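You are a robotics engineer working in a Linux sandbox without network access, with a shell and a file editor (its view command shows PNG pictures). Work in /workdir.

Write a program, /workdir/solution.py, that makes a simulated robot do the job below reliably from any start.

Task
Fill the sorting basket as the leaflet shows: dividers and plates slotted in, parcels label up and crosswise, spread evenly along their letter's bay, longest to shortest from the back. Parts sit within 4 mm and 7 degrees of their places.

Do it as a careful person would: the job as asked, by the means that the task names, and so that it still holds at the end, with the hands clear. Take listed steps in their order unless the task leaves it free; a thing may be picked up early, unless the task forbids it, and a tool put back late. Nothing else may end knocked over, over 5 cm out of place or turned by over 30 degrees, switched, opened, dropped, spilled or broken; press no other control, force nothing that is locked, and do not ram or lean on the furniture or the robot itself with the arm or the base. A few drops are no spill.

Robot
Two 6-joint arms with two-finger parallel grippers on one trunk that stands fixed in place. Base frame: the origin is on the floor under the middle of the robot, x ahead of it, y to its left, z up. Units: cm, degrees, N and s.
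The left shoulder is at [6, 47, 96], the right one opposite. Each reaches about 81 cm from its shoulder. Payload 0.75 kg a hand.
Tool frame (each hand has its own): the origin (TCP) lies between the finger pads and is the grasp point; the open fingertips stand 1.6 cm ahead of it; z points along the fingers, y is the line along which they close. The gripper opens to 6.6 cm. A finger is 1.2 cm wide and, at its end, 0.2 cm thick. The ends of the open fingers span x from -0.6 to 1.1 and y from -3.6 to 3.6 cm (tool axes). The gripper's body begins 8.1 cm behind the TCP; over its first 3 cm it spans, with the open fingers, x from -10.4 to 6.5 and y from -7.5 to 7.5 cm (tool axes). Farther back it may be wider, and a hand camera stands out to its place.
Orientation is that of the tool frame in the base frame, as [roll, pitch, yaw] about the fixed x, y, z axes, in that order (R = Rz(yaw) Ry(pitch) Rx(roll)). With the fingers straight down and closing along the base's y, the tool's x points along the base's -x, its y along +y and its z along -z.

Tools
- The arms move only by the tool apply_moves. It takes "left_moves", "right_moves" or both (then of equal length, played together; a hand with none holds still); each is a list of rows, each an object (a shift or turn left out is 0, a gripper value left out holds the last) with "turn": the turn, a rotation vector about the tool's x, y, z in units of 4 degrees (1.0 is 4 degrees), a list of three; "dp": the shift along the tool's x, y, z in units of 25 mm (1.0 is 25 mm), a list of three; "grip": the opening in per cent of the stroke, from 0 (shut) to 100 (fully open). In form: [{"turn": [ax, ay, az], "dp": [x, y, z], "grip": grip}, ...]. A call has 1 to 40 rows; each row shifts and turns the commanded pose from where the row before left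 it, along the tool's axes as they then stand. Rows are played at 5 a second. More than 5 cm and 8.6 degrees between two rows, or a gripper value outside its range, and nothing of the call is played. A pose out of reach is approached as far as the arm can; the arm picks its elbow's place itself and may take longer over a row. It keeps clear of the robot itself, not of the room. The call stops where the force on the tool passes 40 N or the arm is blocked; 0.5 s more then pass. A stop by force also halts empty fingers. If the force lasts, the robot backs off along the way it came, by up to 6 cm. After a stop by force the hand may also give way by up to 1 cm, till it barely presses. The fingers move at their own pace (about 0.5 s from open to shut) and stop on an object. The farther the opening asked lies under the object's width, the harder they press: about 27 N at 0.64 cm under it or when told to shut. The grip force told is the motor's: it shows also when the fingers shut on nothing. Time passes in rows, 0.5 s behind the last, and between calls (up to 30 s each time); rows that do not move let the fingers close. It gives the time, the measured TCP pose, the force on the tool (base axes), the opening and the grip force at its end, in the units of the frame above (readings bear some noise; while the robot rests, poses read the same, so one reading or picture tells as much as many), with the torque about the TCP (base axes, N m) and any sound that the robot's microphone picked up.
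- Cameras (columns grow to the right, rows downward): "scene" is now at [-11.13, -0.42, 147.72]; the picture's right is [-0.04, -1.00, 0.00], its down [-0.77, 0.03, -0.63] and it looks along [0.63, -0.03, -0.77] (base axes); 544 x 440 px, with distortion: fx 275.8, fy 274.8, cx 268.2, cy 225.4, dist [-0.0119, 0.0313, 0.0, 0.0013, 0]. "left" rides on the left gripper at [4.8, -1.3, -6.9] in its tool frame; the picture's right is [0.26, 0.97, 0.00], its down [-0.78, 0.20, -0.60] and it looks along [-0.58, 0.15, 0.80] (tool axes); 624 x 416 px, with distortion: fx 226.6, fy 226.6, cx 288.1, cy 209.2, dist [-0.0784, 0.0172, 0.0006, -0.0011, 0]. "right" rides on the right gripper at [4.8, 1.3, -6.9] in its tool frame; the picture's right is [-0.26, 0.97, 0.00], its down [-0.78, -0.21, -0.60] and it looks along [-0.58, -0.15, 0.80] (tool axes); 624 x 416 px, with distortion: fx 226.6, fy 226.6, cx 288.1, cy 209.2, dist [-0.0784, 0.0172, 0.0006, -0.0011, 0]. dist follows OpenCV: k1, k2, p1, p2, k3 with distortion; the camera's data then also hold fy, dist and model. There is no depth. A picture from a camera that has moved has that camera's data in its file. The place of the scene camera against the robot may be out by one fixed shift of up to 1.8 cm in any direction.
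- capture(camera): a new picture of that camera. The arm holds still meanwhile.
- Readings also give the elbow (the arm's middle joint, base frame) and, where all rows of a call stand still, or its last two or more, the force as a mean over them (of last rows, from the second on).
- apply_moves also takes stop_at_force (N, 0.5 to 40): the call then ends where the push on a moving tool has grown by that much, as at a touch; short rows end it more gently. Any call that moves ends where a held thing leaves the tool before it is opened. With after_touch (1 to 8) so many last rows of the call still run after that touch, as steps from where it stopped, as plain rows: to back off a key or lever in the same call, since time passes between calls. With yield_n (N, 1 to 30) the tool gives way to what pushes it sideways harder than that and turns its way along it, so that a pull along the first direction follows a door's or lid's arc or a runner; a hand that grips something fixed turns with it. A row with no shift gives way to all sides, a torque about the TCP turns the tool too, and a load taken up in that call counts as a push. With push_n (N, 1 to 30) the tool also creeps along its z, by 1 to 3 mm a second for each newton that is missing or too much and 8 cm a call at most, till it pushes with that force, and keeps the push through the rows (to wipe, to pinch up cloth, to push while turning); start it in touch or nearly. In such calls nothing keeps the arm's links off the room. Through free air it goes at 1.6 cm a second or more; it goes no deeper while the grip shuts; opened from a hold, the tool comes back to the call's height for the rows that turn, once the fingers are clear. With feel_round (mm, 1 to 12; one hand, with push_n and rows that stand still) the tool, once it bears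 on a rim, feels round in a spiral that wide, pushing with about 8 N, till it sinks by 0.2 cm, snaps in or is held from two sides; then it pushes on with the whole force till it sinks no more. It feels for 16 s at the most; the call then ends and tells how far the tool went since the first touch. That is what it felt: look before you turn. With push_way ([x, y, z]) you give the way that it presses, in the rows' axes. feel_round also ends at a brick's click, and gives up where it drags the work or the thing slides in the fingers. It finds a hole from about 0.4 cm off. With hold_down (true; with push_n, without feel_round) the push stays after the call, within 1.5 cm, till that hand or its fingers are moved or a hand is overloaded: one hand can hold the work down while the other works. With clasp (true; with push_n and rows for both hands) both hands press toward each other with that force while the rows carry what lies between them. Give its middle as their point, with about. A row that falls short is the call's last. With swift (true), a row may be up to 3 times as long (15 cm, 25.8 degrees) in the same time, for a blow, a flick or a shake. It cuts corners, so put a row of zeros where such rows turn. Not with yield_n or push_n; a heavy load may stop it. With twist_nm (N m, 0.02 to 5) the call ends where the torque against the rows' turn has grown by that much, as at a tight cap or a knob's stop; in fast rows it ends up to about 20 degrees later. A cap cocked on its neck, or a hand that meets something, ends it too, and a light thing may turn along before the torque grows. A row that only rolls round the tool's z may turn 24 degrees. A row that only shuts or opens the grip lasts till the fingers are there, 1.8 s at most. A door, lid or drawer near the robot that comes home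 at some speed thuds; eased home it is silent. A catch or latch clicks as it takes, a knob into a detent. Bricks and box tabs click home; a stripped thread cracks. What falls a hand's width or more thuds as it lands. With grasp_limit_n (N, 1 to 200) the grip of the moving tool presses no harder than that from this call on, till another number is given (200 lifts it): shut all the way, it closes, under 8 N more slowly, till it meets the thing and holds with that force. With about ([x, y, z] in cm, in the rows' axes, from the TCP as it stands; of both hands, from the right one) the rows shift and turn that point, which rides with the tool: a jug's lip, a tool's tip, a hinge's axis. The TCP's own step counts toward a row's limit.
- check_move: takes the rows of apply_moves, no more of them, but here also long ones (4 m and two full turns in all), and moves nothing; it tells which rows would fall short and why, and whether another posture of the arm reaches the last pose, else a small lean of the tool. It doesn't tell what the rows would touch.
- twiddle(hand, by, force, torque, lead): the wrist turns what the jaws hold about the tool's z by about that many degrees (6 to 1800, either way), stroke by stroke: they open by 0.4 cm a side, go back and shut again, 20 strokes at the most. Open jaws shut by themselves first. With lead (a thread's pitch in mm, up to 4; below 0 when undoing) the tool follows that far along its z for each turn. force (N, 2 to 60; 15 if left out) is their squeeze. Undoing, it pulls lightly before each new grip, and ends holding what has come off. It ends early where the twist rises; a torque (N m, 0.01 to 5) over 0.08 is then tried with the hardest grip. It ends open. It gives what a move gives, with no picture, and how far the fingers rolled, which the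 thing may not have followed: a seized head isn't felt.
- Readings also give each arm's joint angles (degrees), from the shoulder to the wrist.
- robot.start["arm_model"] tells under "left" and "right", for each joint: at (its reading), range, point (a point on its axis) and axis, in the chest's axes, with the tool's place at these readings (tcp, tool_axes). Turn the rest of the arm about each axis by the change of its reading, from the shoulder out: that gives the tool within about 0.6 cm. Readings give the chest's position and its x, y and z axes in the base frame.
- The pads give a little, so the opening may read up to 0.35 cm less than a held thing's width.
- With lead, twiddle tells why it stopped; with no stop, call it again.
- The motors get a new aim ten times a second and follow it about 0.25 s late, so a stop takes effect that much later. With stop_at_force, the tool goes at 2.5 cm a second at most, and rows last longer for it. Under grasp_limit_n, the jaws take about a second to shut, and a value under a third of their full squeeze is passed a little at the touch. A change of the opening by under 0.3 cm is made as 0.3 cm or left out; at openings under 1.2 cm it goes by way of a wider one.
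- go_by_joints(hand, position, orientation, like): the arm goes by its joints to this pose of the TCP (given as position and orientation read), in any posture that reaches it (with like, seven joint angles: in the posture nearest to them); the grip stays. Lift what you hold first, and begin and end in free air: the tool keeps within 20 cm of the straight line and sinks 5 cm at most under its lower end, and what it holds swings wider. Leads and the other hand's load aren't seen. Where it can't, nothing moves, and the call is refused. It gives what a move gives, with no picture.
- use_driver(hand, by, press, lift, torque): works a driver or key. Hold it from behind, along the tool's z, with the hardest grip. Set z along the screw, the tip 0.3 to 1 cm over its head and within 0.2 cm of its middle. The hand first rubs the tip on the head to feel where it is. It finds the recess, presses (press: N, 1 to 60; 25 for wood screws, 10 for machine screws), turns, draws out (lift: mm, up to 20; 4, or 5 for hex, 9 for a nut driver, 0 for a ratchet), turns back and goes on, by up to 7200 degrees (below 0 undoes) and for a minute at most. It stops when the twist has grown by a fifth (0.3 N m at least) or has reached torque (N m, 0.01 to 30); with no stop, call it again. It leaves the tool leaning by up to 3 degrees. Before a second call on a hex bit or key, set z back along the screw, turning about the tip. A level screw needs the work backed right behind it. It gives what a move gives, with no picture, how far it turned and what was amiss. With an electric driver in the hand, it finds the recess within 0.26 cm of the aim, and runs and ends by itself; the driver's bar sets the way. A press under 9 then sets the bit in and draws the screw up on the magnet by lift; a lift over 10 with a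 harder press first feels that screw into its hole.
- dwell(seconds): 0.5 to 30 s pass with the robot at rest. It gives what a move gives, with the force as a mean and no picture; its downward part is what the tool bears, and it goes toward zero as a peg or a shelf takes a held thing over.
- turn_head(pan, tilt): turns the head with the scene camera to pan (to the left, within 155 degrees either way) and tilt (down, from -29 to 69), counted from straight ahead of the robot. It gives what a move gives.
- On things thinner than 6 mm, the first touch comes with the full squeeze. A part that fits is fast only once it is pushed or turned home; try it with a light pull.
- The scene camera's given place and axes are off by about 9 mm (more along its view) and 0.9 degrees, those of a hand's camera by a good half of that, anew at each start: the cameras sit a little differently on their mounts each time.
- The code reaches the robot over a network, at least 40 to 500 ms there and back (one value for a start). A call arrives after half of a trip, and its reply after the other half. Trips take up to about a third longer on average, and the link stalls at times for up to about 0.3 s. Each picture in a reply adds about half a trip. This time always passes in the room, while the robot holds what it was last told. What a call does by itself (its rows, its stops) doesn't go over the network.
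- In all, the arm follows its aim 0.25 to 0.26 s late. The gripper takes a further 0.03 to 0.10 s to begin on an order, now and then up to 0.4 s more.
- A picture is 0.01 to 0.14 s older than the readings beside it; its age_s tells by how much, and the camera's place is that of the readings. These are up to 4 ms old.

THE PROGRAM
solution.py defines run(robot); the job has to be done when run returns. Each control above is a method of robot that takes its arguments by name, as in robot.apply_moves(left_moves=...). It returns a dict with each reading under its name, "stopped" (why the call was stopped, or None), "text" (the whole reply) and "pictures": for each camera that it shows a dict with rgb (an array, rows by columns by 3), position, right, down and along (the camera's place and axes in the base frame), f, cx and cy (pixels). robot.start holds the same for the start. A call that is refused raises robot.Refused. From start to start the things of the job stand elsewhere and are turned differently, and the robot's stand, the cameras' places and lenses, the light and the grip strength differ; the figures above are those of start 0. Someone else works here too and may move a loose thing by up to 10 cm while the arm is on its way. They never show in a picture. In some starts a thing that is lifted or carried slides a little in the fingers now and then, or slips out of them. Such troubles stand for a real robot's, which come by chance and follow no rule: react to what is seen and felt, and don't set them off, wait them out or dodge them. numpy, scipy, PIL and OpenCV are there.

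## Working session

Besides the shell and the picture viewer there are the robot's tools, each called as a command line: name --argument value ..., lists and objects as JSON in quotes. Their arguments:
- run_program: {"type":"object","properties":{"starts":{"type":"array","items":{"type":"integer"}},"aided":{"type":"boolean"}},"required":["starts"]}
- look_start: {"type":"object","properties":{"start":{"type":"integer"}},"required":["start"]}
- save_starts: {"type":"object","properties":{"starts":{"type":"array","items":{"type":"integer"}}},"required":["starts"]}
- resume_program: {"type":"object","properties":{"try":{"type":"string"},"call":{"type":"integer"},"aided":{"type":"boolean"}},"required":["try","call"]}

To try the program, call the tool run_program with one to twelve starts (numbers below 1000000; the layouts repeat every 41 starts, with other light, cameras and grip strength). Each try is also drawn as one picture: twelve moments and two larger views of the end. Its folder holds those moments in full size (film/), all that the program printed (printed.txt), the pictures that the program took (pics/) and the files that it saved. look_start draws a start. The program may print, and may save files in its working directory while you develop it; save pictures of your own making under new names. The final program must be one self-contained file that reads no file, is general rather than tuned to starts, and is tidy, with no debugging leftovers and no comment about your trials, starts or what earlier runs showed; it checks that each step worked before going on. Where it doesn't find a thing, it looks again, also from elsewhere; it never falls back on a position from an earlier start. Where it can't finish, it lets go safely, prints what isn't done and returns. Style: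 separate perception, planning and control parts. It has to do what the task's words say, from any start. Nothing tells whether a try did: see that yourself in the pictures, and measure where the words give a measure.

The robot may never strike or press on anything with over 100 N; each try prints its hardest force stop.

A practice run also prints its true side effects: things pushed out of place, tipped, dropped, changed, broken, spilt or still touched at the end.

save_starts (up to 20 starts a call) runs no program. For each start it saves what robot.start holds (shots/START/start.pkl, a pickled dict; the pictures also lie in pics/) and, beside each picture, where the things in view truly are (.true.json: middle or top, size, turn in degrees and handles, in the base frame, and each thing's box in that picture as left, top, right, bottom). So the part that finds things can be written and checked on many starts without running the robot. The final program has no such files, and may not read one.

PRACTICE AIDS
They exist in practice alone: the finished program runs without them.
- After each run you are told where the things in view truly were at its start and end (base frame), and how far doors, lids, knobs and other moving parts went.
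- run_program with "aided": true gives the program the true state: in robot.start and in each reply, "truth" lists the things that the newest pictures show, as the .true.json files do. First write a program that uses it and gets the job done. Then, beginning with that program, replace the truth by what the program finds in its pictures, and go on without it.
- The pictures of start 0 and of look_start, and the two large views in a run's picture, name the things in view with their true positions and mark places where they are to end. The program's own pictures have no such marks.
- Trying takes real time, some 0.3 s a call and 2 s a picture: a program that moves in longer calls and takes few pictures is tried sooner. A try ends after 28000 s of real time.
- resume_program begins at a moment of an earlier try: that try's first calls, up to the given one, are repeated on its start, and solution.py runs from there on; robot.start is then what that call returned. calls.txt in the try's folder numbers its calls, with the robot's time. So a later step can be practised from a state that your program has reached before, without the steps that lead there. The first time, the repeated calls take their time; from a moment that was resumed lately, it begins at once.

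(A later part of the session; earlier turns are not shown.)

```bash
cd /workdir && cat src/10_geometry.py src/20_robot.py src/30_kit.py src/35_world.py
```

```text
"""Fill the sorting basket as its leaflet shows.

Lengths are in cm and angles in degrees. A pose is a 4 x 4 matrix, and most helpers also take stacks of poses.
The file has five parts: geometry and models, perception, planning, control, and the job itself.
"""
import collections
import contextlib
import copy
import functools
import itertools
from dataclasses import dataclass, field

import cv2
import numpy as np
from scipy import ndimage
from scipy.optimize import least_squares, linear_sum_assignment
from scipy.spatial import cKDTree
from scipy.spatial.transform import Rotation


class Trouble(Exception):
    """A step could not be done as planned."""


# ======================================================================================================================
# Geometry
# ======================================================================================================================

def shift(x=0.0, y=0.0, z=0.0):
    """The pose that only shifts."""
    x, y, z = np.broadcast_arrays(x, y, z)
    out = np.tile(np.eye(4), x.shape + (1, 1))
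    out[..., :3, 3] = np.stack([x, y, z], axis=-1)
    return out


def turn(axis, angle):
    """The pose that only turns, about the axis 'x', 'y' or 'z'."""
    angle = np.radians(angle)
    i, j = {"x": (1, 2), "y": (2, 0), "z": (0, 1)}[axis]
    out = np.tile(np.eye(4), np.shape(angle) + (1, 1))
    out[..., i, i] = out[..., j, j] = np.cos(angle)
    out[..., j, i] = np.sin(angle)
    out[..., i, j] = -np.sin(angle)
    return out


def make_pose(rotation, position):
    out = np.eye(4)
    out[:3, :3], out[:3, 3] = rotation, position
    return out


def flat_pose(x, y, z, yaw):
    return shift(x, y, z) @ turn("z", yaw)


def from_vector(vector):
    """The pose of a shift and a rotation vector."""
    return make_pose(Rotation.from_rotvec(vector[3:], degrees=True).as_matrix(), vector[:3])


def to_vector(pose):
    return np.r_[pose[:3, 3], Rotation.from_matrix(pose[:3, :3]).as_rotvec(degrees=True)]


def inverse(pose):
    out = np.zeros_like(pose)
    out[..., :3, :3] = np.swapaxes(pose[..., :3, :3], -1, -2)
    out[..., :3, 3:] = -out[..., :3, :3] @ pose[..., :3, 3:]
    out[..., 3, 3] = 1
    return out


def apply(pose, points):
    return np.asarray(points) @ np.swapaxes(pose[..., :3, :3], -1, -2) + pose[..., None, :3, 3]


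def yaw_of(pose):
    return np.degrees(np.arctan2(pose[..., 1, 0], pose[..., 0, 0]))


def levelled(pose, z):
    """The level pose at a height that has the place and the heading of a pose."""
    return flat_pose(*pose[:2, 3], z, yaw_of(pose))


def wrap(angle, period=360.0):
    return (angle + period / 2) % period - period / 2


def unit(vector):
    return vector / np.linalg.norm(vector, axis=-1, keepdims=True)


def difference(a, b):
    """How far two poses lie apart, as a length and an angle."""
    vector = to_vector(inverse(a) @ b)
    return np.linalg.norm(vector[:3]), np.linalg.norm(vector[3:])


def alike(a, b, length, angle):
    return all(np.less_equal(difference(a, b), (length, angle)))


def blend(a, b, step=0.5, angle=3.0):
    """Poses along the straight way from a to b, without a."""
    length, swing = difference(a, b)
    count = int(max(length / step, swing / angle)) + 1
    vector = to_vector(inverse(a) @ b)
    return np.array([a @ from_vector(vector * k / count) for k in range(1, count + 1)])


def grid(*axes):
    """All combinations of the values on the axes, as one array for each axis."""
    return [values.ravel() for values in np.meshgrid(*axes, indexing="ij")]


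def box_edges(low, high, spacing):
    """Points on the edges of a box."""
    points = np.column_stack(grid(*[np.linspace(a, b, int(np.ceil((b - a) / spacing)) + 1) for a, b in zip(low, high)]))
    return points[(np.isclose(points, low) | np.isclose(points, high)).sum(axis=1) >= 2]


def box_corners(half):
    return np.column_stack(grid((-1, 1), (-1, 1), (-1, 1))) * half


def box_distance(points, low, high):
    """The distance of points from a box, below zero inside it."""
    beyond = np.maximum(low - points, points - high)
    return np.linalg.norm(np.maximum(beyond, 0), axis=-1) + np.minimum(beyond.max(axis=-1), 0)


# ======================================================================================================================
# Model of the robot
# ======================================================================================================================

HANDS = ("left", "right")
SIDE = {"left": 1, "right": -1}
SHOULDER = {hand: np.array([6.0, 47.0 * SIDE[hand], 96.0]) for hand in HANDS}
ELBOW_OFFSET, UPPER_ARM, FOREARM, WRIST_TO_TCP = 5.96, 30.0, 30.0, 19.98
JOINT_LOW = np.array([-100.0, -95.0, 27.0, -130.0, 12.0, -170.0])
JOINT_HIGH = np.array([100.0, 66.0, 160.0, 130.0, 120.0, 170.0])
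JOINT_LEVER = np.array([1.0, 1.0, 0.6, 0.35, 0.35, 0.15])  # cm that the hand moves for one degree, roughly
LINK_MASSES = ((0.8, 1.6, 21.0), (0.79, 0.0, 10.6), (0.32, 0.0, 25.2), (0.41, 0.0, 4.6), (0.7, -2.0, 9.5))  # kg, x, z
PLATFORM_FRONT, PLATFORM_TOP = 20.0, 84.0

FULL_OPENING, FINGERTIP = 6.6, 1.6
# Cross-sections of a finger: z, least x, greatest x, and how far its outside lies beyond half the opening.
FINGER = np.array([(-7.4, -2.6, 2.6, 3.1), (-5.0, -2.6, 2.6, 2.7), (-4.0, -2.3, 2.3, 2.55), (-3.0, -2.1, 2.0, 2.15),
                   (-2.0, -1.8, 1.9, 1.75), (-1.0, -1.3, 1.6, 1.35), (0.0, -0.75, 1.25, 0.85), (1.0, -0.5, 0.85, 0.4),
                   (1.6, -0.35, 0.7, 0.15)])
# The corners of a finger's front end as its camera sees them: x, how far beyond half the opening, z.
FINGER_END = np.array([(0.8, 0.03, 1.6), (0.8, 0.18, 1.6), (-0.23, 0.03, 1.6),
                       (1.48, 0.45, -2.0), (1.48, 2.0, -2.0), (-1.58, 0.45, -2.0)])


def other(hand):
    return HANDS[1 - HANDS.index(hand)]


def read_tool(reply, hand):
    """The tool pose as the robot reads it."""
    rotation = Rotation.from_euler("xyz", reply[hand + "_orientation"], degrees=True)
    return make_pose(rotation.as_matrix(), reply[hand + "_position"])


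def link_frames(hand, joints):
    """The frames of the six links, each with its origin on its joint."""
    q, sign = np.moveaxis(np.asarray(joints, float), -1, 0), -SIDE[hand]
    steps = (shift(*SHOULDER[hand]) @ turn("z", sign * q[0]), turn("y", q[1]),
             shift(ELBOW_OFFSET, 0, UPPER_ARM) @ turn("y", q[2]), shift(z=FOREARM) @ turn("z", sign * q[3]),
             turn("y", q[4]), turn("z", sign * q[5]))
    return list(itertools.accumulate(steps, np.matmul))


def tool_pose(hand, joints):
    return link_frames(hand, joints)[-1] @ shift(z=WRIST_TO_TCP)


def solve_joints(hand, tool, excess=0.001):
    """The joint angles for a tool pose, with the elbow up; not a number where it is out of reach by the excess."""
    wrist = tool[..., :3, 3] - WRIST_TO_TCP * tool[..., :3, 2] - SHOULDER[hand]
    upper, bend = np.hypot(ELBOW_OFFSET, UPPER_ARM), np.arctan2(ELBOW_OFFSET, UPPER_ARM)
    cosine = ((wrist ** 2).sum(axis=-1) - upper ** 2 - FOREARM ** 2) / (2 * upper * FOREARM)
    elbow = np.arccos(np.where(abs(cosine) < 1 + excess, np.clip(cosine, -1, 1), np.nan))
    waist = np.arctan2(wrist[..., 1], wrist[..., 0])
    shoulder = (np.arctan2(np.hypot(wrist[..., 0], wrist[..., 1]), wrist[..., 2]) - bend
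                - np.arctan2(FOREARM * np.sin(elbow), upper + FOREARM * np.cos(elbow)))
    rest = inverse(turn("z", np.degrees(waist)) @ turn("y", np.degrees(shoulder + elbow + bend))) @ tool
    sign = -SIDE[hand]
    return np.degrees(np.stack([sign * waist, shoulder, elbow + bend,
                                sign * np.arctan2(rest[..., 1, 2], rest[..., 0, 2]),
                                np.arccos(np.clip(rest[..., 2, 2], -1, 1)),
                                sign * np.arctan2(rest[..., 2, 1], -rest[..., 2, 0])], axis=-1))


class ArmModel:
    """How an arm truly stands for what it reads, given the errors of its joints, base, gripper and camera mount."""

    DOUBT = np.array([[2.0] * 6, [0.3] * 5 + [0.01], [0.15] * 3 + [0.5] * 3, [0.5, 0.5, 1.0] + [0.5] * 3])

    def __init__(self, hand, told_mount, errors=np.zeros((4, 6))):
        self.hand, self.told_mount, self.errors = hand, told_mount, errors
        self.base = shift(*SHOULDER[hand]) @ from_vector(errors[1]) @ shift(*-SHOULDER[hand])
        self.gripper, self.mount = from_vector(errors[2]), told_mount @ from_vector(errors[3])

    def tool(self, reading):
        return self.base @ tool_pose(self.hand, reading + self.errors[0]) @ self.gripper

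    def joints(self, reading):
        """The joint angles at which a faultless arm has its tool where this one has."""
        return reading + wrap(solve_joints(self.hand, self.tool(reading), np.inf) - reading)

    def reading(self, joints):
        tool = inverse(self.base) @ tool_pose(self.hand, joints) @ inverse(self.gripper)
        return joints + wrap(solve_joints(self.hand, tool, np.inf) - self.errors[0] - joints)


def joint_room(joints):
    """The degrees left to the nearest end of a joint's working range, far below zero for a pose out of reach."""
    return np.nan_to_num(np.minimum(joints - JOINT_LOW, JOINT_HIGH - joints).min(axis=-1), nan=-99.0)


def gravity_moments(hand, joints):
    """The moment of the arm's weight about each joint, in kg cm."""
    frames, sign = link_frames(hand, joints), -SIDE[hand]
    moments = np.zeros(np.shape(joints))
    for link, (mass, x, z) in enumerate(LINK_MASSES, start=1):
        centre = (frames[link] @ [x, 0, z, 1])[..., :3]
        for joint in range(link + 1):
            axis = frames[joint][..., :3, 1] if joint in (1, 2, 4) else sign * frames[joint][..., :3, 2]
            moments[..., joint] += mass * (np.cross(centre - frames[joint][..., :3, 3], [0, 0, -1]) * axis).sum(-1)
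    return moments


def body_boxes(hand):
    """Boxes round the gripper's rail, camera, camera stalk, motor, rear housing and wrist, in the tool frame."""
    near, far = sorted((-0.3 * SIDE[hand], -2.7 * SIDE[hand]))
    return np.array([[(-2.1, -7.7, -9.8), (2.1, 7.7, -7.4)], [(4.2, near, -9.3), (6.4, far, -7.2)],
                     [(1.0, near, -11.0), (5.5, far, -8.6)], [(-6.0, -2.3, -13.7), (1.5, 2.3, -9.0)],
                     [(-11.5, -2.3, -13.7), (-6.0, 2.3, -9.7)], [(-2.8, -2.8, -23.0), (2.8, 2.8, -13.7)]])


def finger_section(z):
    return [np.interp(z, FINGER[:, 0], FINGER[:, k]) for k in (1, 2, 3)]


def finger_points(opening):
    """Points on the edges of both fingers, for one opening or for many."""
    z = np.r_[np.arange(-7.4, 0, 0.8), np.arange(0, FINGERTIP + 0.1, 0.4)]
    low, high, outside = finger_section(z)
    edges = ((low, 0 * z), (high, 0 * z), (low, outside), (high, outside), ((low + high) / 2, outside))
    points = np.vstack([np.column_stack([x, y, z]) for x, y in edges])
    points = points + np.multiply.outer(opening, [[0, 0.5, 0]])
    return np.concatenate([points, points * [1, -1, 1]], axis=-2)


BODY_POINTS = {hand: np.vstack([box_edges(low, high, 0.8 if high[2] > -13 else 2.0) for low, high in body_boxes(hand)])
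               for hand in HANDS}


def gripper_points(hand, opening):
    fingers = finger_points(opening)
    body = np.broadcast_to(BODY_POINTS[hand], fingers.shape[:-2] + BODY_POINTS[hand].shape)
    return np.concatenate([fingers, body], axis=-2)


def gripper_distance(hand, points, narrowest, widest):
    """The distance of points in the tool frame from a gripper whose fingers move between two openings."""
    x, y, z = np.moveaxis(points, -1, 0)
    low, high, outside = finger_section(z)
    beyond = np.stack([np.maximum(low - x, x - high), np.maximum(narrowest / 2 - abs(y), abs(y) - widest / 2 - outside),
                       np.maximum(FINGER[0, 0] - z, z - FINGERTIP)])
    distance = 0.93 * np.linalg.norm(np.maximum(beyond, 0), axis=0)
    for box in body_boxes(hand):
        distance = np.minimum(distance, box_distance(points, *box))
    return distance


# ======================================================================================================================
# Model of the kit
#
# The basket frame lies on the middle of the basket's floor, with x to its back and y to its left. The frame of a part
# lies in its middle: x along its length, y across it, z up, so that a parcel's letter stands upright toward +y.
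# ======================================================================================================================

TABLE_TOP, BOARD_TOP, BASKET_FLOOR = 75.0, 75.8, 76.2
BOARD_HALF, LIP_HALF, BASKET_ON_BOARD = np.array([19.0, 44.0]), np.array([0.5, 44.0, 1.5]), 1.2
LEAFLET_FOOT, LEAFLET_SIDE, LEAFLET_SLOPE, LEAFLET_TOP = 23.0, 8.0, 1.8, 103.0  # from the middle of the board
TABLE_FRONT, TABLE_SIDE = -20.5, 58.0  # from the middle of the board
FLOOR_HALF, RIM_HALF, RIM_TOP = np.array([12.3, 16.3]), np.array([15.7, 19.6]), 10.7
RIM_PINCH, RIM_WIDTH = (-14.9, 9.7), 1.4  # x and z at which the front rim is held, and its width
SLOT_Y, RIB_TOP = 5.57, 5.75
POCKET_X, POCKET_TOP, POCKET_FLOOR = 15.05, 12.4, 10.85
BAY_Y = {"A": 11.17, "B": 0.0, "C": -11.17}
HOLE_STEP = np.array([0.78, 0.39])
# The strokes of the letters, for a height of 1.
LETTERS = {"A": [[(-0.38, -0.48), (0, 0.5), (0.4, -0.5)], [(-0.25, -0.18), (0.28, -0.2)]],
           "B": [[(0.13, 0.03), (0.26, 0.21), (0.18, 0.44), (-0.37, 0.48), (-0.37, -0.47), (0.06, -0.51), (0.3, -0.33),
                  (0.32, -0.15), (0.13, 0.03), (-0.37, 0.04)]],
           "C": [[(0.3, 0.38), (0.07, 0.5), (-0.21, 0.4), (-0.38, 0.1), (-0.28, -0.32), (-0.06, -0.5), (0.17, -0.49),
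                  (0.3, -0.39)]]}


@dataclass(eq=False)
class Part:
    name: str
    kind: str
    size: np.ndarray
    place: np.ndarray  # in the basket frame
    letter: str = ""
    letter_height: float = 0.0
    label_skew: float = 0.0


def divider(name, y):
    return Part(name, "divider", np.array([27.2, 0.4, 7.8]), flat_pose(0, y, 3.9, 0))


def plate(letter):
    place = flat_pose(POCKET_X, BAY_Y[letter], POCKET_FLOOR + 2.75, -90)
    return Part(f"plate {letter}", "plate", np.array([4.0, 0.4, 5.5]), place, letter)


def parcel(name, letter, x, size, *label):
    place = flat_pose(x, BAY_Y[letter], size[2] / 2, -90)
    return Part(f"{name} parcel", "parcel", np.array(size), place, letter, *label)


# What the leaflet shows, in the order of its steps.
DIVIDERS = [divider("left divider", SLOT_Y), divider("right divider", -SLOT_Y)]
PLATES = [plate("A"), plate("B"), plate("C")]
PARCELS = [parcel("thick", "A", 8.68, (8.9, 4.9, 4.0), 2.01, -2.0),
           parcel("flat", "A", 1.68, (7.7, 4.1, 1.9), 1.97, 0.0),
           parcel("tiny", "A", -9.48, (4.7, 2.9, 1.8), 1.52, 1.7),
           parcel("roll", "A", -4.3, (6.5, 3.0, 2.4), 1.57, 0.0),
           parcel("long", "B", 7.9, (9.1, 4.5, 3.0), 2.2, 0.0),
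           parcel("short", "B", -0.03, (6.9, 3.9, 2.6), 2.2, 1.0),
           parcel("slim", "B", -7.9, (5.5, 2.9, 2.0), 1.66, 0.0),
           parcel("wide", "C", 7.98, (8.5, 5.3, 2.6), 2.07, -1.1),
           parcel("square", "C", -0.12, (6.1, 4.9, 3.2), 2.11, 0.0),
           parcel("stubby", "C", -8.03, (4.9, 3.3, 2.8), 1.84, 1.1)]
PARTS = DIVIDERS + PLATES + PARCELS


FLIPS = np.array([np.eye(4), turn("z", 180), turn("x", 180), turn("y", 180)])  # a box looks the same after these


def turned_like(pose, model):
    """Of the two ways round in which a divider or a plate looks the same, the one that is nearer to a model."""
    return pose if pose[:3, 0] @ model[:3, 0] > 0 else pose @ FLIPS[1]


def is_hole(index):
    """Whether the basket's floor has a hole at these (row, half column) numbers; its middle has a blank patch."""
    row, column = np.moveaxis(index, -1, 0)
    blank = (row >= -2) & (row <= 3) & (column >= -12) & (column <= 14)
    return (abs(row) <= 14) & (abs(column) <= 38) & ((row + column) % 2 == 0) & ~blank


def basket_height(x, y):
    """The height of the basket over its floor at places in its frame, and not a number beside it."""
    corner = 1.5
    beyond = np.hypot(np.maximum(abs(x) - FLOOR_HALF[0] + corner, 0), np.maximum(abs(y) - FLOOR_HALF[1] + corner, 0))
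    height = np.interp(beyond - corner, [0, 1.7, 2.0, 3.45], [0, 8.9, RIM_TOP, RIM_TOP], right=np.nan)
    height = np.where((abs(x) < 5.4) & (height > 10), 11.3, height)
    height = np.where((abs(x) > 11.6) & (abs(abs(y) - SLOT_Y) < 0.5), np.maximum(height, RIB_TOP), height)
    pocket = (abs(x - POCKET_X) < 0.6) & (abs(wrap(y, BAY_Y["A"])) < 2.35) & (abs(y) < 15)
    return np.where(pocket, POCKET_TOP, height)


def rounded_outline(half, radius, z):
    """Points round a level rectangle with round corners."""
    angle = np.radians(np.linspace(0, 90, 4))
    quarter = np.column_stack([half[0] - radius + radius * np.cos(angle), half[1] - radius + radius * np.sin(angle)])
    flat = np.vstack([quarter * signs for signs in ((1, 1), (-1, 1), (-1, -1), (1, -1))])
    return np.column_stack([flat, np.full(len(flat), z)])


BASKET_SHAPE = np.vstack([rounded_outline(RIM_HALF, 4.0, RIM_TOP - 0.2), rounded_outline(FLOOR_HALF + 0.2, 1.5, -0.4)])


def shape_of(part):
    """Points whose hull is the part."""
    half = part.size / 2
    if part.kind == "parcel":
        return np.vstack([rounded_outline(half - inset, 0.45 - inset, sign * (half[2] - drop))
                          for inset, drop in ((0.0, 0.45), (0.13, 0.13), (0.4, 0.0)) for sign in (-1, 1)])
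    corners = box_corners(half)
    if part.kind == "divider":
        corners[corners[:, 2] < 0, 0] *= 0.89
    return corners


def label_half(parcel):
    return np.array([min(4.1, parcel.size[0] - 1.85), parcel.size[1] - 0.65]) / 2


def stand_of(part, pose):
    """The wooden stand that holds a divider or a plate at first, as a pose and half its size."""
    half = np.array([11.0, 1.1, 1.0]) if part.kind == "divider" else np.array([2.5, 1.0, 0.7])
    return levelled(pose, BOARD_TOP + half[2]), half


class World:
    """What is known of the room: where the basket stands and where each part lies."""

    def __init__(self, basket):
        self.home = self.basket = basket
        self.poses = {}  # of the parts that are at rest
        self.last_seen = {}  # the points at which parts went missing
        self.stands = []  # each as a pose and half its size

    @property
    def board(self):
        return self.home @ shift(-BASKET_ON_BOARD, 0, BOARD_TOP - BASKET_FLOOR)

    def target(self, part):
        return self.basket @ part.place

    def in_basket(self, pose):
        return (abs((inverse(self.basket) @ pose)[:2, 3]) < RIM_HALF).all()

    def move_basket(self, basket):
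        """The basket has moved with all that is in it."""
        for part, pose in self.poses.items():
            if self.in_basket(pose):
                self.poses[part] = basket @ inverse(self.basket) @ pose
        self.basket = basket

    def forget(self, part):
        self.last_seen[part] = self.poses.pop(part)[:3, 3]

    def settle(self, part, pose):
        """Enters a measured pose. A slot holds a divider or a plate more exactly than pictures can tell."""
        slots = [self.target(each) for each in PARTS if each.kind == part.kind != "parcel"]
        self.poses[part] = next((slot for slot in slots if alike(turned_like(pose, slot), slot, 0.45, 5.0)), pose)

    def add_stands(self):
        self.stands = [stand_of(part, pose) for part, pose in self.poses.items()
                       if part.kind != "parcel" and pose[2, 2] > 0.7]

    def sort_dividers(self):
        """The dividers are alike, so the one that lies farther to the left is taken for the left one."""
        poses = [self.poses.pop(part) for part in DIVIDERS if part in self.poses]
        self.poses.update(zip(DIVIDERS, sorted(poses, key=lambda pose: -pose[1, 3])))

    def with_basket(self, basket):
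        """The world as it would be with the basket at another place."""
        world = copy.copy(self)
        world.poses = dict(self.poses)
        world.move_basket(basket)
        return world

    @staticmethod
    def _local(frame, places):
        return np.moveaxis((places[..., :2] - frame[:2, 3]) @ frame[:2, :2], -1, 0)

    def ground(self, places):
        """The height of the table, the board or the basket's floor at these places."""
        height = np.full(places.shape[:-1], TABLE_TOP)
        for frame, half in ((self.board, BOARD_HALF), (self.basket, FLOOR_HALF)):
            x, y = self._local(frame, places)
            height = np.where((abs(x) < half[0]) & (abs(y) < half[1]), frame[2, 3], height)
        return height

    def on_table(self, places):
        x, y = self._local(self.board, places)
        return (x > TABLE_FRONT) & (abs(y) < TABLE_SIDE) & ((x < LEAFLET_FOOT) | (y < LEAFLET_SIDE))

    def fixtures(self, places):
        """The height of the basket's walls, the leaflet and the robot's own stand, and 0 elsewhere."""
        wall = np.nan_to_num(basket_height(*self._local(self.basket, places)))
        x, y = self._local(self.board, places)
        leaflet = np.minimum(TABLE_TOP + (x - LEAFLET_FOOT) * LEAFLET_SLOPE, LEAFLET_TOP)
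        shoulder = np.hypot(places[..., 0] - SHOULDER["left"][0], abs(places[..., 1]) - SHOULDER["left"][1])
        return np.max([(wall > 0) * (BASKET_FLOOR + wall), (x > LEAFLET_FOOT) * (y > LEAFLET_SIDE) * leaflet,
                       (places[..., 0] < PLATFORM_FRONT) * PLATFORM_TOP, (shoulder < 11) * 104.0], axis=0)

    def is_free(self, point, without=()):
        return all(box_distance(apply(inverse(pose), [point]), -part.size / 2, part.size / 2) > 0.5
                   for part, pose in self.poses.items() if part not in without)

    def in_place(self, part, length, angle):
        return part in self.poses and alike(self.poses[part], self.target(part), length, angle)

    def boxes(self, without=None):
        """The board's lip and the parts at rest, each as a pose and half its size."""
        lip = (self.board @ shift(BOARD_HALF[0], 0, LIP_HALF[2]), LIP_HALF)
        return [lip] + [(pose, part.size / 2) for part, pose in self.poses.items() if part is not without]


class Relief:
    """The room as a map of heights."""

    CELL, CORNER, CELLS = 0.25, np.array([5.0, -72.0]), np.array([400, 576])

    def __init__(self, world, without=None, more_boxes=(), sink_ground=0.0):
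        places = self.CORNER + self.CELL * (np.moveaxis(np.indices(self.CELLS), 0, -1) + 0.5)
        self.heights = np.maximum(world.ground(places) - sink_ground, world.fixtures(places)).astype(np.float32)
        for pose, half in [*world.boxes(without), *more_boxes]:
            corners = apply(pose, box_corners(half))
            cells = (corners[:, 1::-1] - self.CORNER[::-1]) / self.CELL - 0.5
            top = cv2.fillConvexPoly(np.zeros_like(self.heights), cv2.convexHull(np.round(8 * cells).astype(np.int32)),
                                     float(corners[:, 2].max()), shift=3)
            self.heights = np.maximum(self.heights, top)

    def at(self, points):
        cells = np.clip(((points[..., :2] - self.CORNER) / self.CELL).astype(int), 0, self.CELLS - 1)
        return self.heights[cells[..., 0], cells[..., 1]]
```

```bash
cd /workdir && cat src/40_views.py src/42_basket.py
```

```text
# ======================================================================================================================
# Perception: pictures and outlines
# ======================================================================================================================

class View:
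    """A picture together with the pose of the camera that took it."""

    def __init__(self, picture, hand=None, opening=0.0):
        self.rgb = np.asarray(picture["rgb"])
        self.focal = np.array([picture["f"], picture.get("fy", picture["f"])])
        self.middle = np.array([picture["cx"], picture["cy"]])
        self.lens = np.asarray(picture.get("dist", np.zeros(5)), float)
        axes = Rotation.from_matrix(np.column_stack([picture["right"], picture["down"], picture["along"]]))
        self.told_pose = self.pose = make_pose(axes.as_matrix(), picture["position"])
        self.hand, self.opening = hand, opening
        self.tool = self.joints = None
        self.board_tint = None  # how the board looks to this camera
        self.free = np.ones(self.rgb.shape[:2], np.uint8)

    @property
    def matrix(self):
        return np.array([[self.focal[0], 0, self.middle[0]], [0, self.focal[1], self.middle[1]], [0, 0, 1]])

    def flatten(self, points):
        """Where points of the room fall in an ideal camera of focal length 1."""
        local = apply(inverse(self.pose), points)
        return local[..., :2] / np.maximum(local[..., 2:], 1e-3)

    def project(self, points):
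        x, y = np.moveaxis(np.clip(self.flatten(points), -5, 5), -1, 0)
        k1, k2, p1, p2, k3 = self.lens
        r2 = np.minimum(x * x + y * y, 4.0)
        gain = 1 + r2 * (k1 + r2 * (k2 + r2 * k3))
        bent = np.stack([x * gain + 2 * p1 * x * y + p2 * (r2 + 2 * x * x),
                         y * gain + 2 * p2 * x * y + p1 * (r2 + 2 * y * y)], axis=-1)
        return bent * self.focal + self.middle

    def on_level(self, pixels, z):
        """Where the rays through these pixels meet a level plane."""
        flat = cv2.undistortPointsIter(np.asarray(pixels, float).reshape(-1, 1, 2), self.matrix, self.lens, None, None,
                                       (cv2.TERM_CRITERIA_COUNT, 20, 0))[:, 0]
        rays = np.column_stack([flat, np.ones(len(flat))]) @ self.pose[:3, :3].T
        return self.pose[:3, 3] + rays * ((z - self.pose[2, 3]) / np.minimum(rays[:, 2], -1e-3))[:, None]

    def cover(self, points, margin=0):
        """The pixels that the hull of these points covers."""
        mask = np.zeros(self.free.shape, np.uint8)
        ahead = points[apply(inverse(self.pose), points)[:, 2] > 0.3]
        if len(ahead) > 2:
            hull = cv2.convexHull(np.round(self.project(ahead) * 8).astype(np.int32))
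            cv2.fillConvexPoly(mask, hull, 1, shift=3)
            if margin:
                cv2.polylines(mask, [hull], True, 1, thickness=2 * margin, shift=3)
        return mask

    def mask_fingers(self):
        points = finger_points(self.opening)
        self.free = np.ones_like(self.free)
        for finger in np.split(points, 2):
            self.free[self.cover(apply(self.tool, finger), margin=5) > 0] = 0

    def unmasked(self):
        view = copy.copy(self)
        view.free = np.ones_like(self.free)
        return view

    def down_to(self, level, relief):
        """This view without the pixels whose rays meet something known before they come down to a level."""
        height, width = self.free.shape
        ends = self.on_level(np.column_stack(grid(np.arange(1, height, 3), np.arange(1, width, 3))[::-1]), level)
        shares = np.arange(0.05, 13, 0.35)[:, None, None] / max(self.pose[2, 3] - level, 1.0)
        rays = ends + shares.clip(0, 1) * (self.pose[:3, 3] - ends)
        clear = (relief.at(rays) < rays[..., 2]).all(axis=0).reshape((height + 1) // 3, -1).astype(np.uint8)
        view = copy.copy(self)
        view.free = self.free & cv2.resize(clear, (width, height), interpolation=cv2.INTER_NEAREST)
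        return view


def sample(image, pixels):
    """The values of a one-channel image at these pixels, and 0 outside it."""
    flat = pixels.reshape(-1, 2)
    values = ndimage.map_coordinates(image, (flat[:, 1], flat[:, 0]), order=1, output=np.float32)
    return values.reshape(pixels.shape[:-1])


@functools.lru_cache(maxsize=60)
def smoothed(view, sigma):
    return cv2.GaussianBlur(view.rgb.astype(np.float32), (0, 0), sigma)


def redness(view, sigma=0.8):
    """About 1 on the basket and 0 on everything else."""
    red, green, blue = cv2.split(smoothed(view, sigma))
    return np.clip(((red - green) / (red + green + 8) - 0.12) / 0.16, 0, 1) * (blue < red)


def outline_samples(view, points, count):
    """Points of the room that lie evenly round the outline of a hull, with the outward directions in the picture."""
    flat = view.flatten(points)
    order = cv2.convexHull((flat * 1000).astype(np.float32), returnPoints=False)[:, 0]
    order = np.r_[order, order[0]]
    along = np.r_[0, np.cumsum(np.linalg.norm(np.diff(flat[order], axis=0), axis=1) + 1e-9)]
    stations = (np.arange(count) + 0.5) / count * along[-1]
    here, ahead = (np.column_stack([np.interp(stations + lead, along, axis) for axis in points[order].T])
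                   for lead in (0, along[-1] * 1e-4))
    tangent = unit(view.project(ahead) - view.project(here) + 1e-12)
    return here, np.column_stack([tangent[:, 1], -tangent[:, 0]])


def find_edges(view, evidence, points, reach, count):
    """Looks across a hull's outline for the step in the evidence. Gives points, normals, edge pixels and contrasts."""
    here, normals = outline_samples(view, points, count)
    pixels = view.project(here)
    scale = view.focal[0] / np.linalg.norm(here - view.pose[:3, 3], axis=1)
    offsets = np.maximum(reach * scale, 3.0)[:, None] * np.linspace(-1, 1, 25)
    lines = pixels[:, None] + offsets[..., None] * normals[:, None]
    seen = sample(view.free, lines) > 0.99
    values = np.where(seen, sample(evidence, lines) - 0.5, 0)
    step = np.argmax(np.cumsum(values, axis=1) - 0.002 * abs(np.arange(25) - 12), axis=1).clip(0, 23)
    rows, inside = np.arange(count), np.arange(25) <= step[:, None]
    before, after = values[rows, step], values[rows, step + 1]
    share = np.clip(before / np.maximum(before - after, 1e-6), 0, 1)
    found = offsets[rows, step] + share * (offsets[:, 1] - offsets[:, 0])
    contrast = np.minimum((values * inside).sum(1) / (step + 1), -(values * ~inside).sum(1) / (24 - step)) * 2
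    visible = seen[:, 8:17].all(axis=1)
    contrast = np.where(seen[rows, step] & seen[rows, step + 1] & (step > 0) & (step < 23), contrast.clip(0, 1), 0)
    return here[visible], normals[visible], (pixels + found[:, None] * normals)[visible], contrast[visible]


@dataclass
class Fit:
    pose: np.ndarray
    score: float  # 1 for a perfect match
    seen: float  # the share that is visible


def refine(misfit, pose, doubt, frame, stages):
    """Moves a pose until its misfit is least, stage by stage. Gives the pose and the last gaps and weights.

    The doubt tells how far it may plausibly shift along and turn about the axes of the frame. For a stack of poses the
    misfit gives the gaps of each, in units beyond which a gap is an outlier, and the weights of the gaps.
    """
    centre = make_pose(frame[:3, :3], pose[:3, 3])
    doubt, change = np.asarray(doubt, float), np.zeros(6)
    nudge = np.diag(np.minimum(1.0, np.repeat([0.02, 0.3], 3) / doubt))

    def moved(vector):
        return centre @ from_vector(vector * doubt) @ inverse(centre) @ pose

    for stage in stages:
        gaps, weights = misfit(np.array([moved(change + vector) for vector in (np.zeros(6), *nudge)]), stage)
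        slope, step = (gaps[0] - gaps[1:]).T / np.diag(nudge), np.zeros(6)
        for _ in range(4):
            robust = weights / (1 + (gaps[0] - slope @ step) ** 2)
            step = np.linalg.solve((slope.T * robust) @ slope + np.eye(6), (slope.T * robust) @ gaps[0] - change)
        change = change + step
    return moved(change), gaps[0] - slope @ step, weights


def fit_outline(views, evidences, shape, pose, doubt, reaches=(1.0, 0.6, 0.4, 0.3, 0.3), frame=np.eye(4), count=60,
                lowest=0.0):
    """Moves a convex shape until its outline, from the lowest level up, lies on the evidence's edges in all views."""
    def misfit(poses, reach):
        gaps, weights = [], []
        for view, evidence in zip(views, evidences):
            found = find_edges(view, evidence, apply(poses[0], shape), reach, count)
            here, normals, edges, contrast = (each[found[0][:, 2] > lowest] for each in found)
            size = np.linalg.norm(here - view.pose[:3, 3], axis=1) / view.focal[0]
            gap = ((edges - view.project(apply(poses @ inverse(poses[0]), here))) * normals).sum(axis=-1) * size
            gaps.append(gap / (0.4 * reach))
            weights.append(contrast * (0.2 * reach) ** 2 / (0.12 ** 2 + size ** 2))
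        return np.hstack(gaps), np.concatenate(weights)

    pose, gaps, weights = refine(misfit, pose, doubt, frame, reaches)
    whole = sum((outline_samples(view, apply(pose, shape), count)[0][:, 2] > lowest).sum() for view in views)
    on_edge = (weights > 0) * np.exp(-(gaps * 0.4 * reaches[-1] / 0.2) ** 2)
    return Fit(pose, on_edge.mean() if len(gaps) else 0.0, len(gaps) / max(whole, 1))


# ======================================================================================================================
# Perception: the basket, and the calibration that its floor of holes gives
# ======================================================================================================================

def spot_basket(view):
    """The rough pose of the basket in a picture of the whole table, or None."""
    mask = cv2.morphologyEx((redness(view) > 0.5).astype(np.uint8), cv2.MORPH_CLOSE, np.ones((3, 3), np.uint8))
    labels, count = ndimage.label(cv2.morphologyEx(mask, cv2.MORPH_OPEN, np.ones((5, 5), np.uint8)))
    if not count:
        return None
    pixels = np.argwhere(labels == 1 + np.argmax(np.bincount(labels.ravel())[1:]))[:, ::-1]
    x, y, _ = view.on_level(pixels, BASKET_FLOOR + 5).mean(axis=0)
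    evidence = cv2.GaussianBlur(cv2.morphologyEx(mask, cv2.MORPH_CLOSE, np.ones((7, 7))).astype(np.float32), (0, 0), 1)
    fits = [fit_outline([view], [evidence], BASKET_SHAPE, flat_pose(x, y, BASKET_FLOOR, yaw), (5, 5, 1, 1, 1, 20),
                        reaches=(6, 5, 4, 3, 2, 2)) for yaw in (0, -25, 25)]
    best = max(fits, key=lambda fit: fit.score)
    return levelled(best.pose, BASKET_FLOOR) if best.score > 0.12 else None


def find_holes(view):
    """The pixels of small dark spots on red, and how spot-like each pixel is."""
    red = view.rgb[..., 0].astype(np.float32)
    wide = cv2.GaussianBlur(red, (0, 0), 2.5)
    spot = (wide - cv2.GaussianBlur(red, (0, 0), 0.9)) / (wide + 5)
    peaks = (spot == ndimage.maximum_filter(spot, 3)) & (spot > 0.025) & (redness(view, 3.0) > 0.4)
    y, x = np.array(np.nonzero(peaks[2:-2, 2:-2])) + 2
    dx, dy = (spot[y, x + 1] - spot[y, x - 1]) / 2, (spot[y + 1, x] - spot[y - 1, x]) / 2
    xx, yy = spot[y, x + 1] + spot[y, x - 1] - 2 * spot[y, x], spot[y + 1, x] + spot[y - 1, x] - 2 * spot[y, x]
    xy = (spot[y + 1, x + 1] + spot[y - 1, x - 1] - spot[y + 1, x - 1] - spot[y - 1, x + 1]) / 4
    det = np.maximum(xx * yy - xy ** 2, 1e-12)
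    is_round = det > 0.12 * (xx + yy) ** 2
    return np.column_stack([x - (yy * dx - xy * dy) / det, y - (xx * dy - xy * dx) / det])[is_round], spot


def grow_lattice(places):
    """Numbers the points that form the floor's lattice, from its densest spot outward. Gives numbers and points."""
    tree = cKDTree(places)
    spacing, neighbours = tree.query(places, 7)
    regular = np.nonzero((spacing[:, 1] > 0.62) & (spacing[:, 6] < 1.15))[0]
    if len(regular) < 8:
        return None
    seed = regular[np.argmax(cKDTree(places[regular]).query_ball_point(places[regular], 2.5, return_length=True))]
    near = regular[np.linalg.norm(places[regular] - places[seed], axis=1) < 2.5]
    links = (places[neighbours[near, 1:]] - places[near, None]) @ [1, 1j]
    yaw = np.degrees(np.angle(-np.exp(6j * np.angle(links)).sum())) / 6
    numbers = np.column_stack(grid(np.arange(-29, 30), np.arange(-77, 78)))
    numbers = numbers[numbers.sum(axis=1) % 2 == 0]
    ideal = numbers * HOLE_STEP
    expected = places[seed] + ideal @ turn("z", yaw)[:2, :2].T
    for radius, slack in ((1.7, 0.3), (3, 0.2), (4.5, 0.12), (7, 0.12), (10, 0.12), (14, 0.12), (20, 0.12), (40, 0.12),
                          (40, 0.1)):
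        gap, nearest = tree.query(expected)
        matched = (gap < slack) & (np.linalg.norm(ideal, axis=1) < radius)
        if matched.sum() < 8:
            return None
        if radius < 4:
            rows = np.column_stack([ideal, np.ones(len(ideal))])
            expected = rows @ np.linalg.lstsq(rows[matched], places[nearest[matched]], rcond=None)[0]
        else:
            warp = cv2.findHomography(ideal[matched], places[nearest[matched]], 0)[0]
            if warp is None:
                return None
            expected = cv2.perspectiveTransform(ideal[None], warp)[0]
    return numbers, expected, matched, nearest, places[seed]


@dataclass
class FloorSighting:
    view: View
    camera: np.ndarray  # the camera's pose in the basket frame
    middle: np.ndarray  # of the holes that were seen
    holes: int
    certain: bool  # whether no other numbering of the holes fits nearly as well

    @property
    def patch(self):
        """The pose of the floor at the middle of the holes."""
        return self.view.pose @ inverse(self.camera) @ shift(*self.middle)

    @property
    def basket(self):
        return levelled(self.patch, BASKET_FLOOR) @ shift(*-self.middle)

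    def shows(self, basket):
        off = to_vector(inverse(basket @ shift(*self.middle)) @ self.patch)
        return np.hypot(*off[:2]) < 0.3 and (abs(off[2:]) < (0.6, 4.0, 4.0, 1.5)).all()


def sight_floor(view, basket, doubt):
    """Finds the camera's pose over the basket from the holes in its floor, or None. The basket's pose is a guess."""
    pixels, spot = find_holes(view)
    if len(pixels) < 40:
        return None
    places = apply(inverse(basket), view.on_level(pixels, BASKET_FLOOR))[:, :2]
    near = (abs(places) < FLOOR_HALF + doubt).all(axis=1)
    pixels, places = pixels[near], places[near]
    lattice = grow_lattice(places) if len(places) > 40 else None
    if lattice is None:
        return None
    numbers, expected, matched, nearest, seed = lattice
    # A lattice place beside a hole that shows plain red lies in the blank patch or beyond the last row.
    beside = ~matched & (cKDTree(expected[matched]).query(expected)[0] < 1.0)
    at = view.project(apply(basket, np.column_stack([expected, np.zeros(len(expected))])))
    plain = beside & (sample(redness(view, 2.0), at) > 0.9) & (abs(sample(spot, at)) < 0.012)
    steps = np.ceil(doubt / HOLE_STEP).astype(int) + 2
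    shifts = np.column_stack(grid(*[np.arange(-n, n + 1) for n in steps])) + np.round(seed / HOLE_STEP).astype(int)
    shifts = shifts[shifts.sum(axis=1) % 2 == 0]
    scores = (is_hole(numbers[matched] + shifts[:, None]).sum(axis=1) - is_hole(numbers[plain] + shifts[:, None]).sum(1)
              - 2 * np.linalg.norm(shifts * HOLE_STEP - seed, axis=1) / doubt)
    second, best = np.argsort(scores)[-2:]
    used = matched & is_hole(numbers + shifts[best])
    holes = np.column_stack([(numbers[used] + shifts[best]) * HOLE_STEP, np.zeros(used.sum())])
    if len(holes) < 40:
        return None
    guess = inverse(view.pose) @ basket
    _, spin, offset = cv2.solvePnP(holes, pixels[nearest[used]], view.matrix, view.lens,
                                   cv2.Rodrigues(guess[:3, :3])[0], guess[:3, 3:].copy(), useExtrinsicGuess=True)
    camera = inverse(make_pose(cv2.Rodrigues(spin)[0], offset[:, 0]))
    return FloorSighting(view, camera, holes.mean(axis=0), len(holes), scores[best] > scores[second] + 4)


def sight_basket(view, basket, only_certain):
    """The basket's pose as a view shows it, or None. Holes that cannot be numbered only refine the known pose."""
    sighting = sight_floor(view, basket, 11.0)
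    if sighting and sighting.certain and sighting.shows(sighting.basket):
        return sighting.basket
    sighting = None if only_certain else sight_floor(view, basket, 0.4)
    return sighting.basket if sighting and sighting.shows(basket) else None


def sight_fingers(views):
    """Points on the ends of the fingers in the tool frame, with normals and pixels of the edges that are seen there."""
    view, found = views[-1].unmasked(), []
    reddest = np.max([smoothed(each, 0.6) @ [1, -1, 0] for each in views], axis=0).astype(np.float32)
    finger, floor = np.percentile(reddest[views[-1].free == 0], 40), np.median(reddest[views[-1].free > 0])
    never_red = np.clip((floor - reddest) / (floor - finger), 0, 1)
    for side in (1, -1):
        corners = apply(view.tool, (FINGER_END + [0, view.opening / 2, 0]) * [1, side, 1])
        here, normals, edges, contrast = find_edges(view, never_red, corners, 0.5, 60)
        here = apply(inverse(view.tool), here)
        found.append(np.hstack([here, normals, edges])[(contrast > 0.4) & (here[:, 2] > -1.0)])
    return view, *np.split(np.vstack(found), [3, 5], axis=1)


class Calibration:
    """The models of both arms, fitted to sightings of the basket's floor and of their own fingers."""

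    def __init__(self, start):
        self.models = {hand: ArmModel(hand, inverse(read_tool(start, hand)) @ View(start["pictures"][hand]).pose)
                       for hand in HANDS}
        self.sightings, self.baskets, self.fingers = [], [], {}

    def _reading(self, view):
        return solve_joints(view.hand, view.told_pose @ inverse(self.models[view.hand].told_mount), np.inf)

    def correct(self, view):
        """Gives a hand camera's view its true pose."""
        model, reading = self.models[view.hand], self._reading(view)
        view.joints, view.tool = model.joints(reading), model.tool(reading)
        view.pose = view.tool @ model.mount
        view.mask_fingers()
        return view

    def new_basket_place(self, guess):
        """The sightings that follow show the basket at another place."""
        self.baskets.append(np.r_[guess[:2, 3], yaw_of(guess)])

    def add(self, sighting):
        """Refits with one more sighting. Gives the basket's pose, or None if the sighting does not fit the rest."""
        self.sightings.append((sighting, len(self.baskets) - 1))
        basket = self._fit()
        if basket is None:
            self.sightings.pop()
        return basket

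    def add_fingers(self, hand):
        """Refits with the fingers as the pictures of the floor show them. Gives the basket's pose, or None."""
        self.fingers[hand] = sight_fingers([self.correct(s.view) for s, _ in self.sightings if s.view.hand == hand])
        basket = self._fit()
        if basket is None:
            del self.fingers[hand]
        return basket

    def _finger_misfit(self, model):
        view, points, normals, edges = self.fingers[model.hand]
        gaps = ((edges - view.project(apply(view.pose @ inverse(model.mount), points))) * normals).sum(axis=1) / 1.5
        return gaps / np.sqrt(1 + abs(gaps))

    def _floor_misfit(self, hand):
        """A function that tells how badly a model of this arm and the basket's poses explain its sightings."""
        mine = [(s, place) for s, place in self.sightings if s.view.hand == hand]
        if not mine:
            return lambda model, baskets: []
        sightings, places = zip(*mine)
        readings = np.array([self._reading(s.view) for s in sightings])
        middles = shift(*np.array([s.middle for s in sightings]).T)
        seen = inverse(np.array([s.camera for s in sightings])) @ middles
        tilt_doubt = np.array([[0.1 + 30 / s.holes] for s in sightings])

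        def misfit(model, baskets):
            off = inverse(baskets[list(places)] @ middles) @ model.tool(readings) @ model.mount @ seen
            return np.hstack([off[:, :3, 3] / 0.06, np.degrees(off[:, [2, 0, 1], [1, 2, 0]]) / tilt_doubt]).ravel()

        return misfit

    def _fit(self):
        start = np.concatenate([(self.models[hand].errors / ArmModel.DOUBT).ravel() for hand in HANDS] + self.baskets)
        floor_misfit = {hand: self._floor_misfit(hand) for hand in HANDS}

        def unpack(values):
            errors, places = values[:48].reshape(2, 4, 6) * ArmModel.DOUBT, values[48:].reshape(-1, 3)
            return ({hand: ArmModel(hand, self.models[hand].told_mount, mine) for hand, mine in zip(HANDS, errors)},
                    flat_pose(places[:, 0], places[:, 1], BASKET_FLOOR, places[:, 2]))

        def misfit(values):
            models, baskets = unpack(values)
            return np.concatenate([values[:48], (values[48:] - start[48:]) / 20]
                                  + [floor_misfit[hand](models[hand], baskets) for hand in HANDS]
                                  + [self._finger_misfit(models[hand]) for hand in self.fingers])

        result = least_squares(misfit, start, method="lm", ftol=1e-4)
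        if abs(result.fun).max() > 5:
            return None
        self.models, baskets = unpack(result.x)
        self.baskets = list(result.x[48:].reshape(-1, 3))
        return baskets[-1]
```

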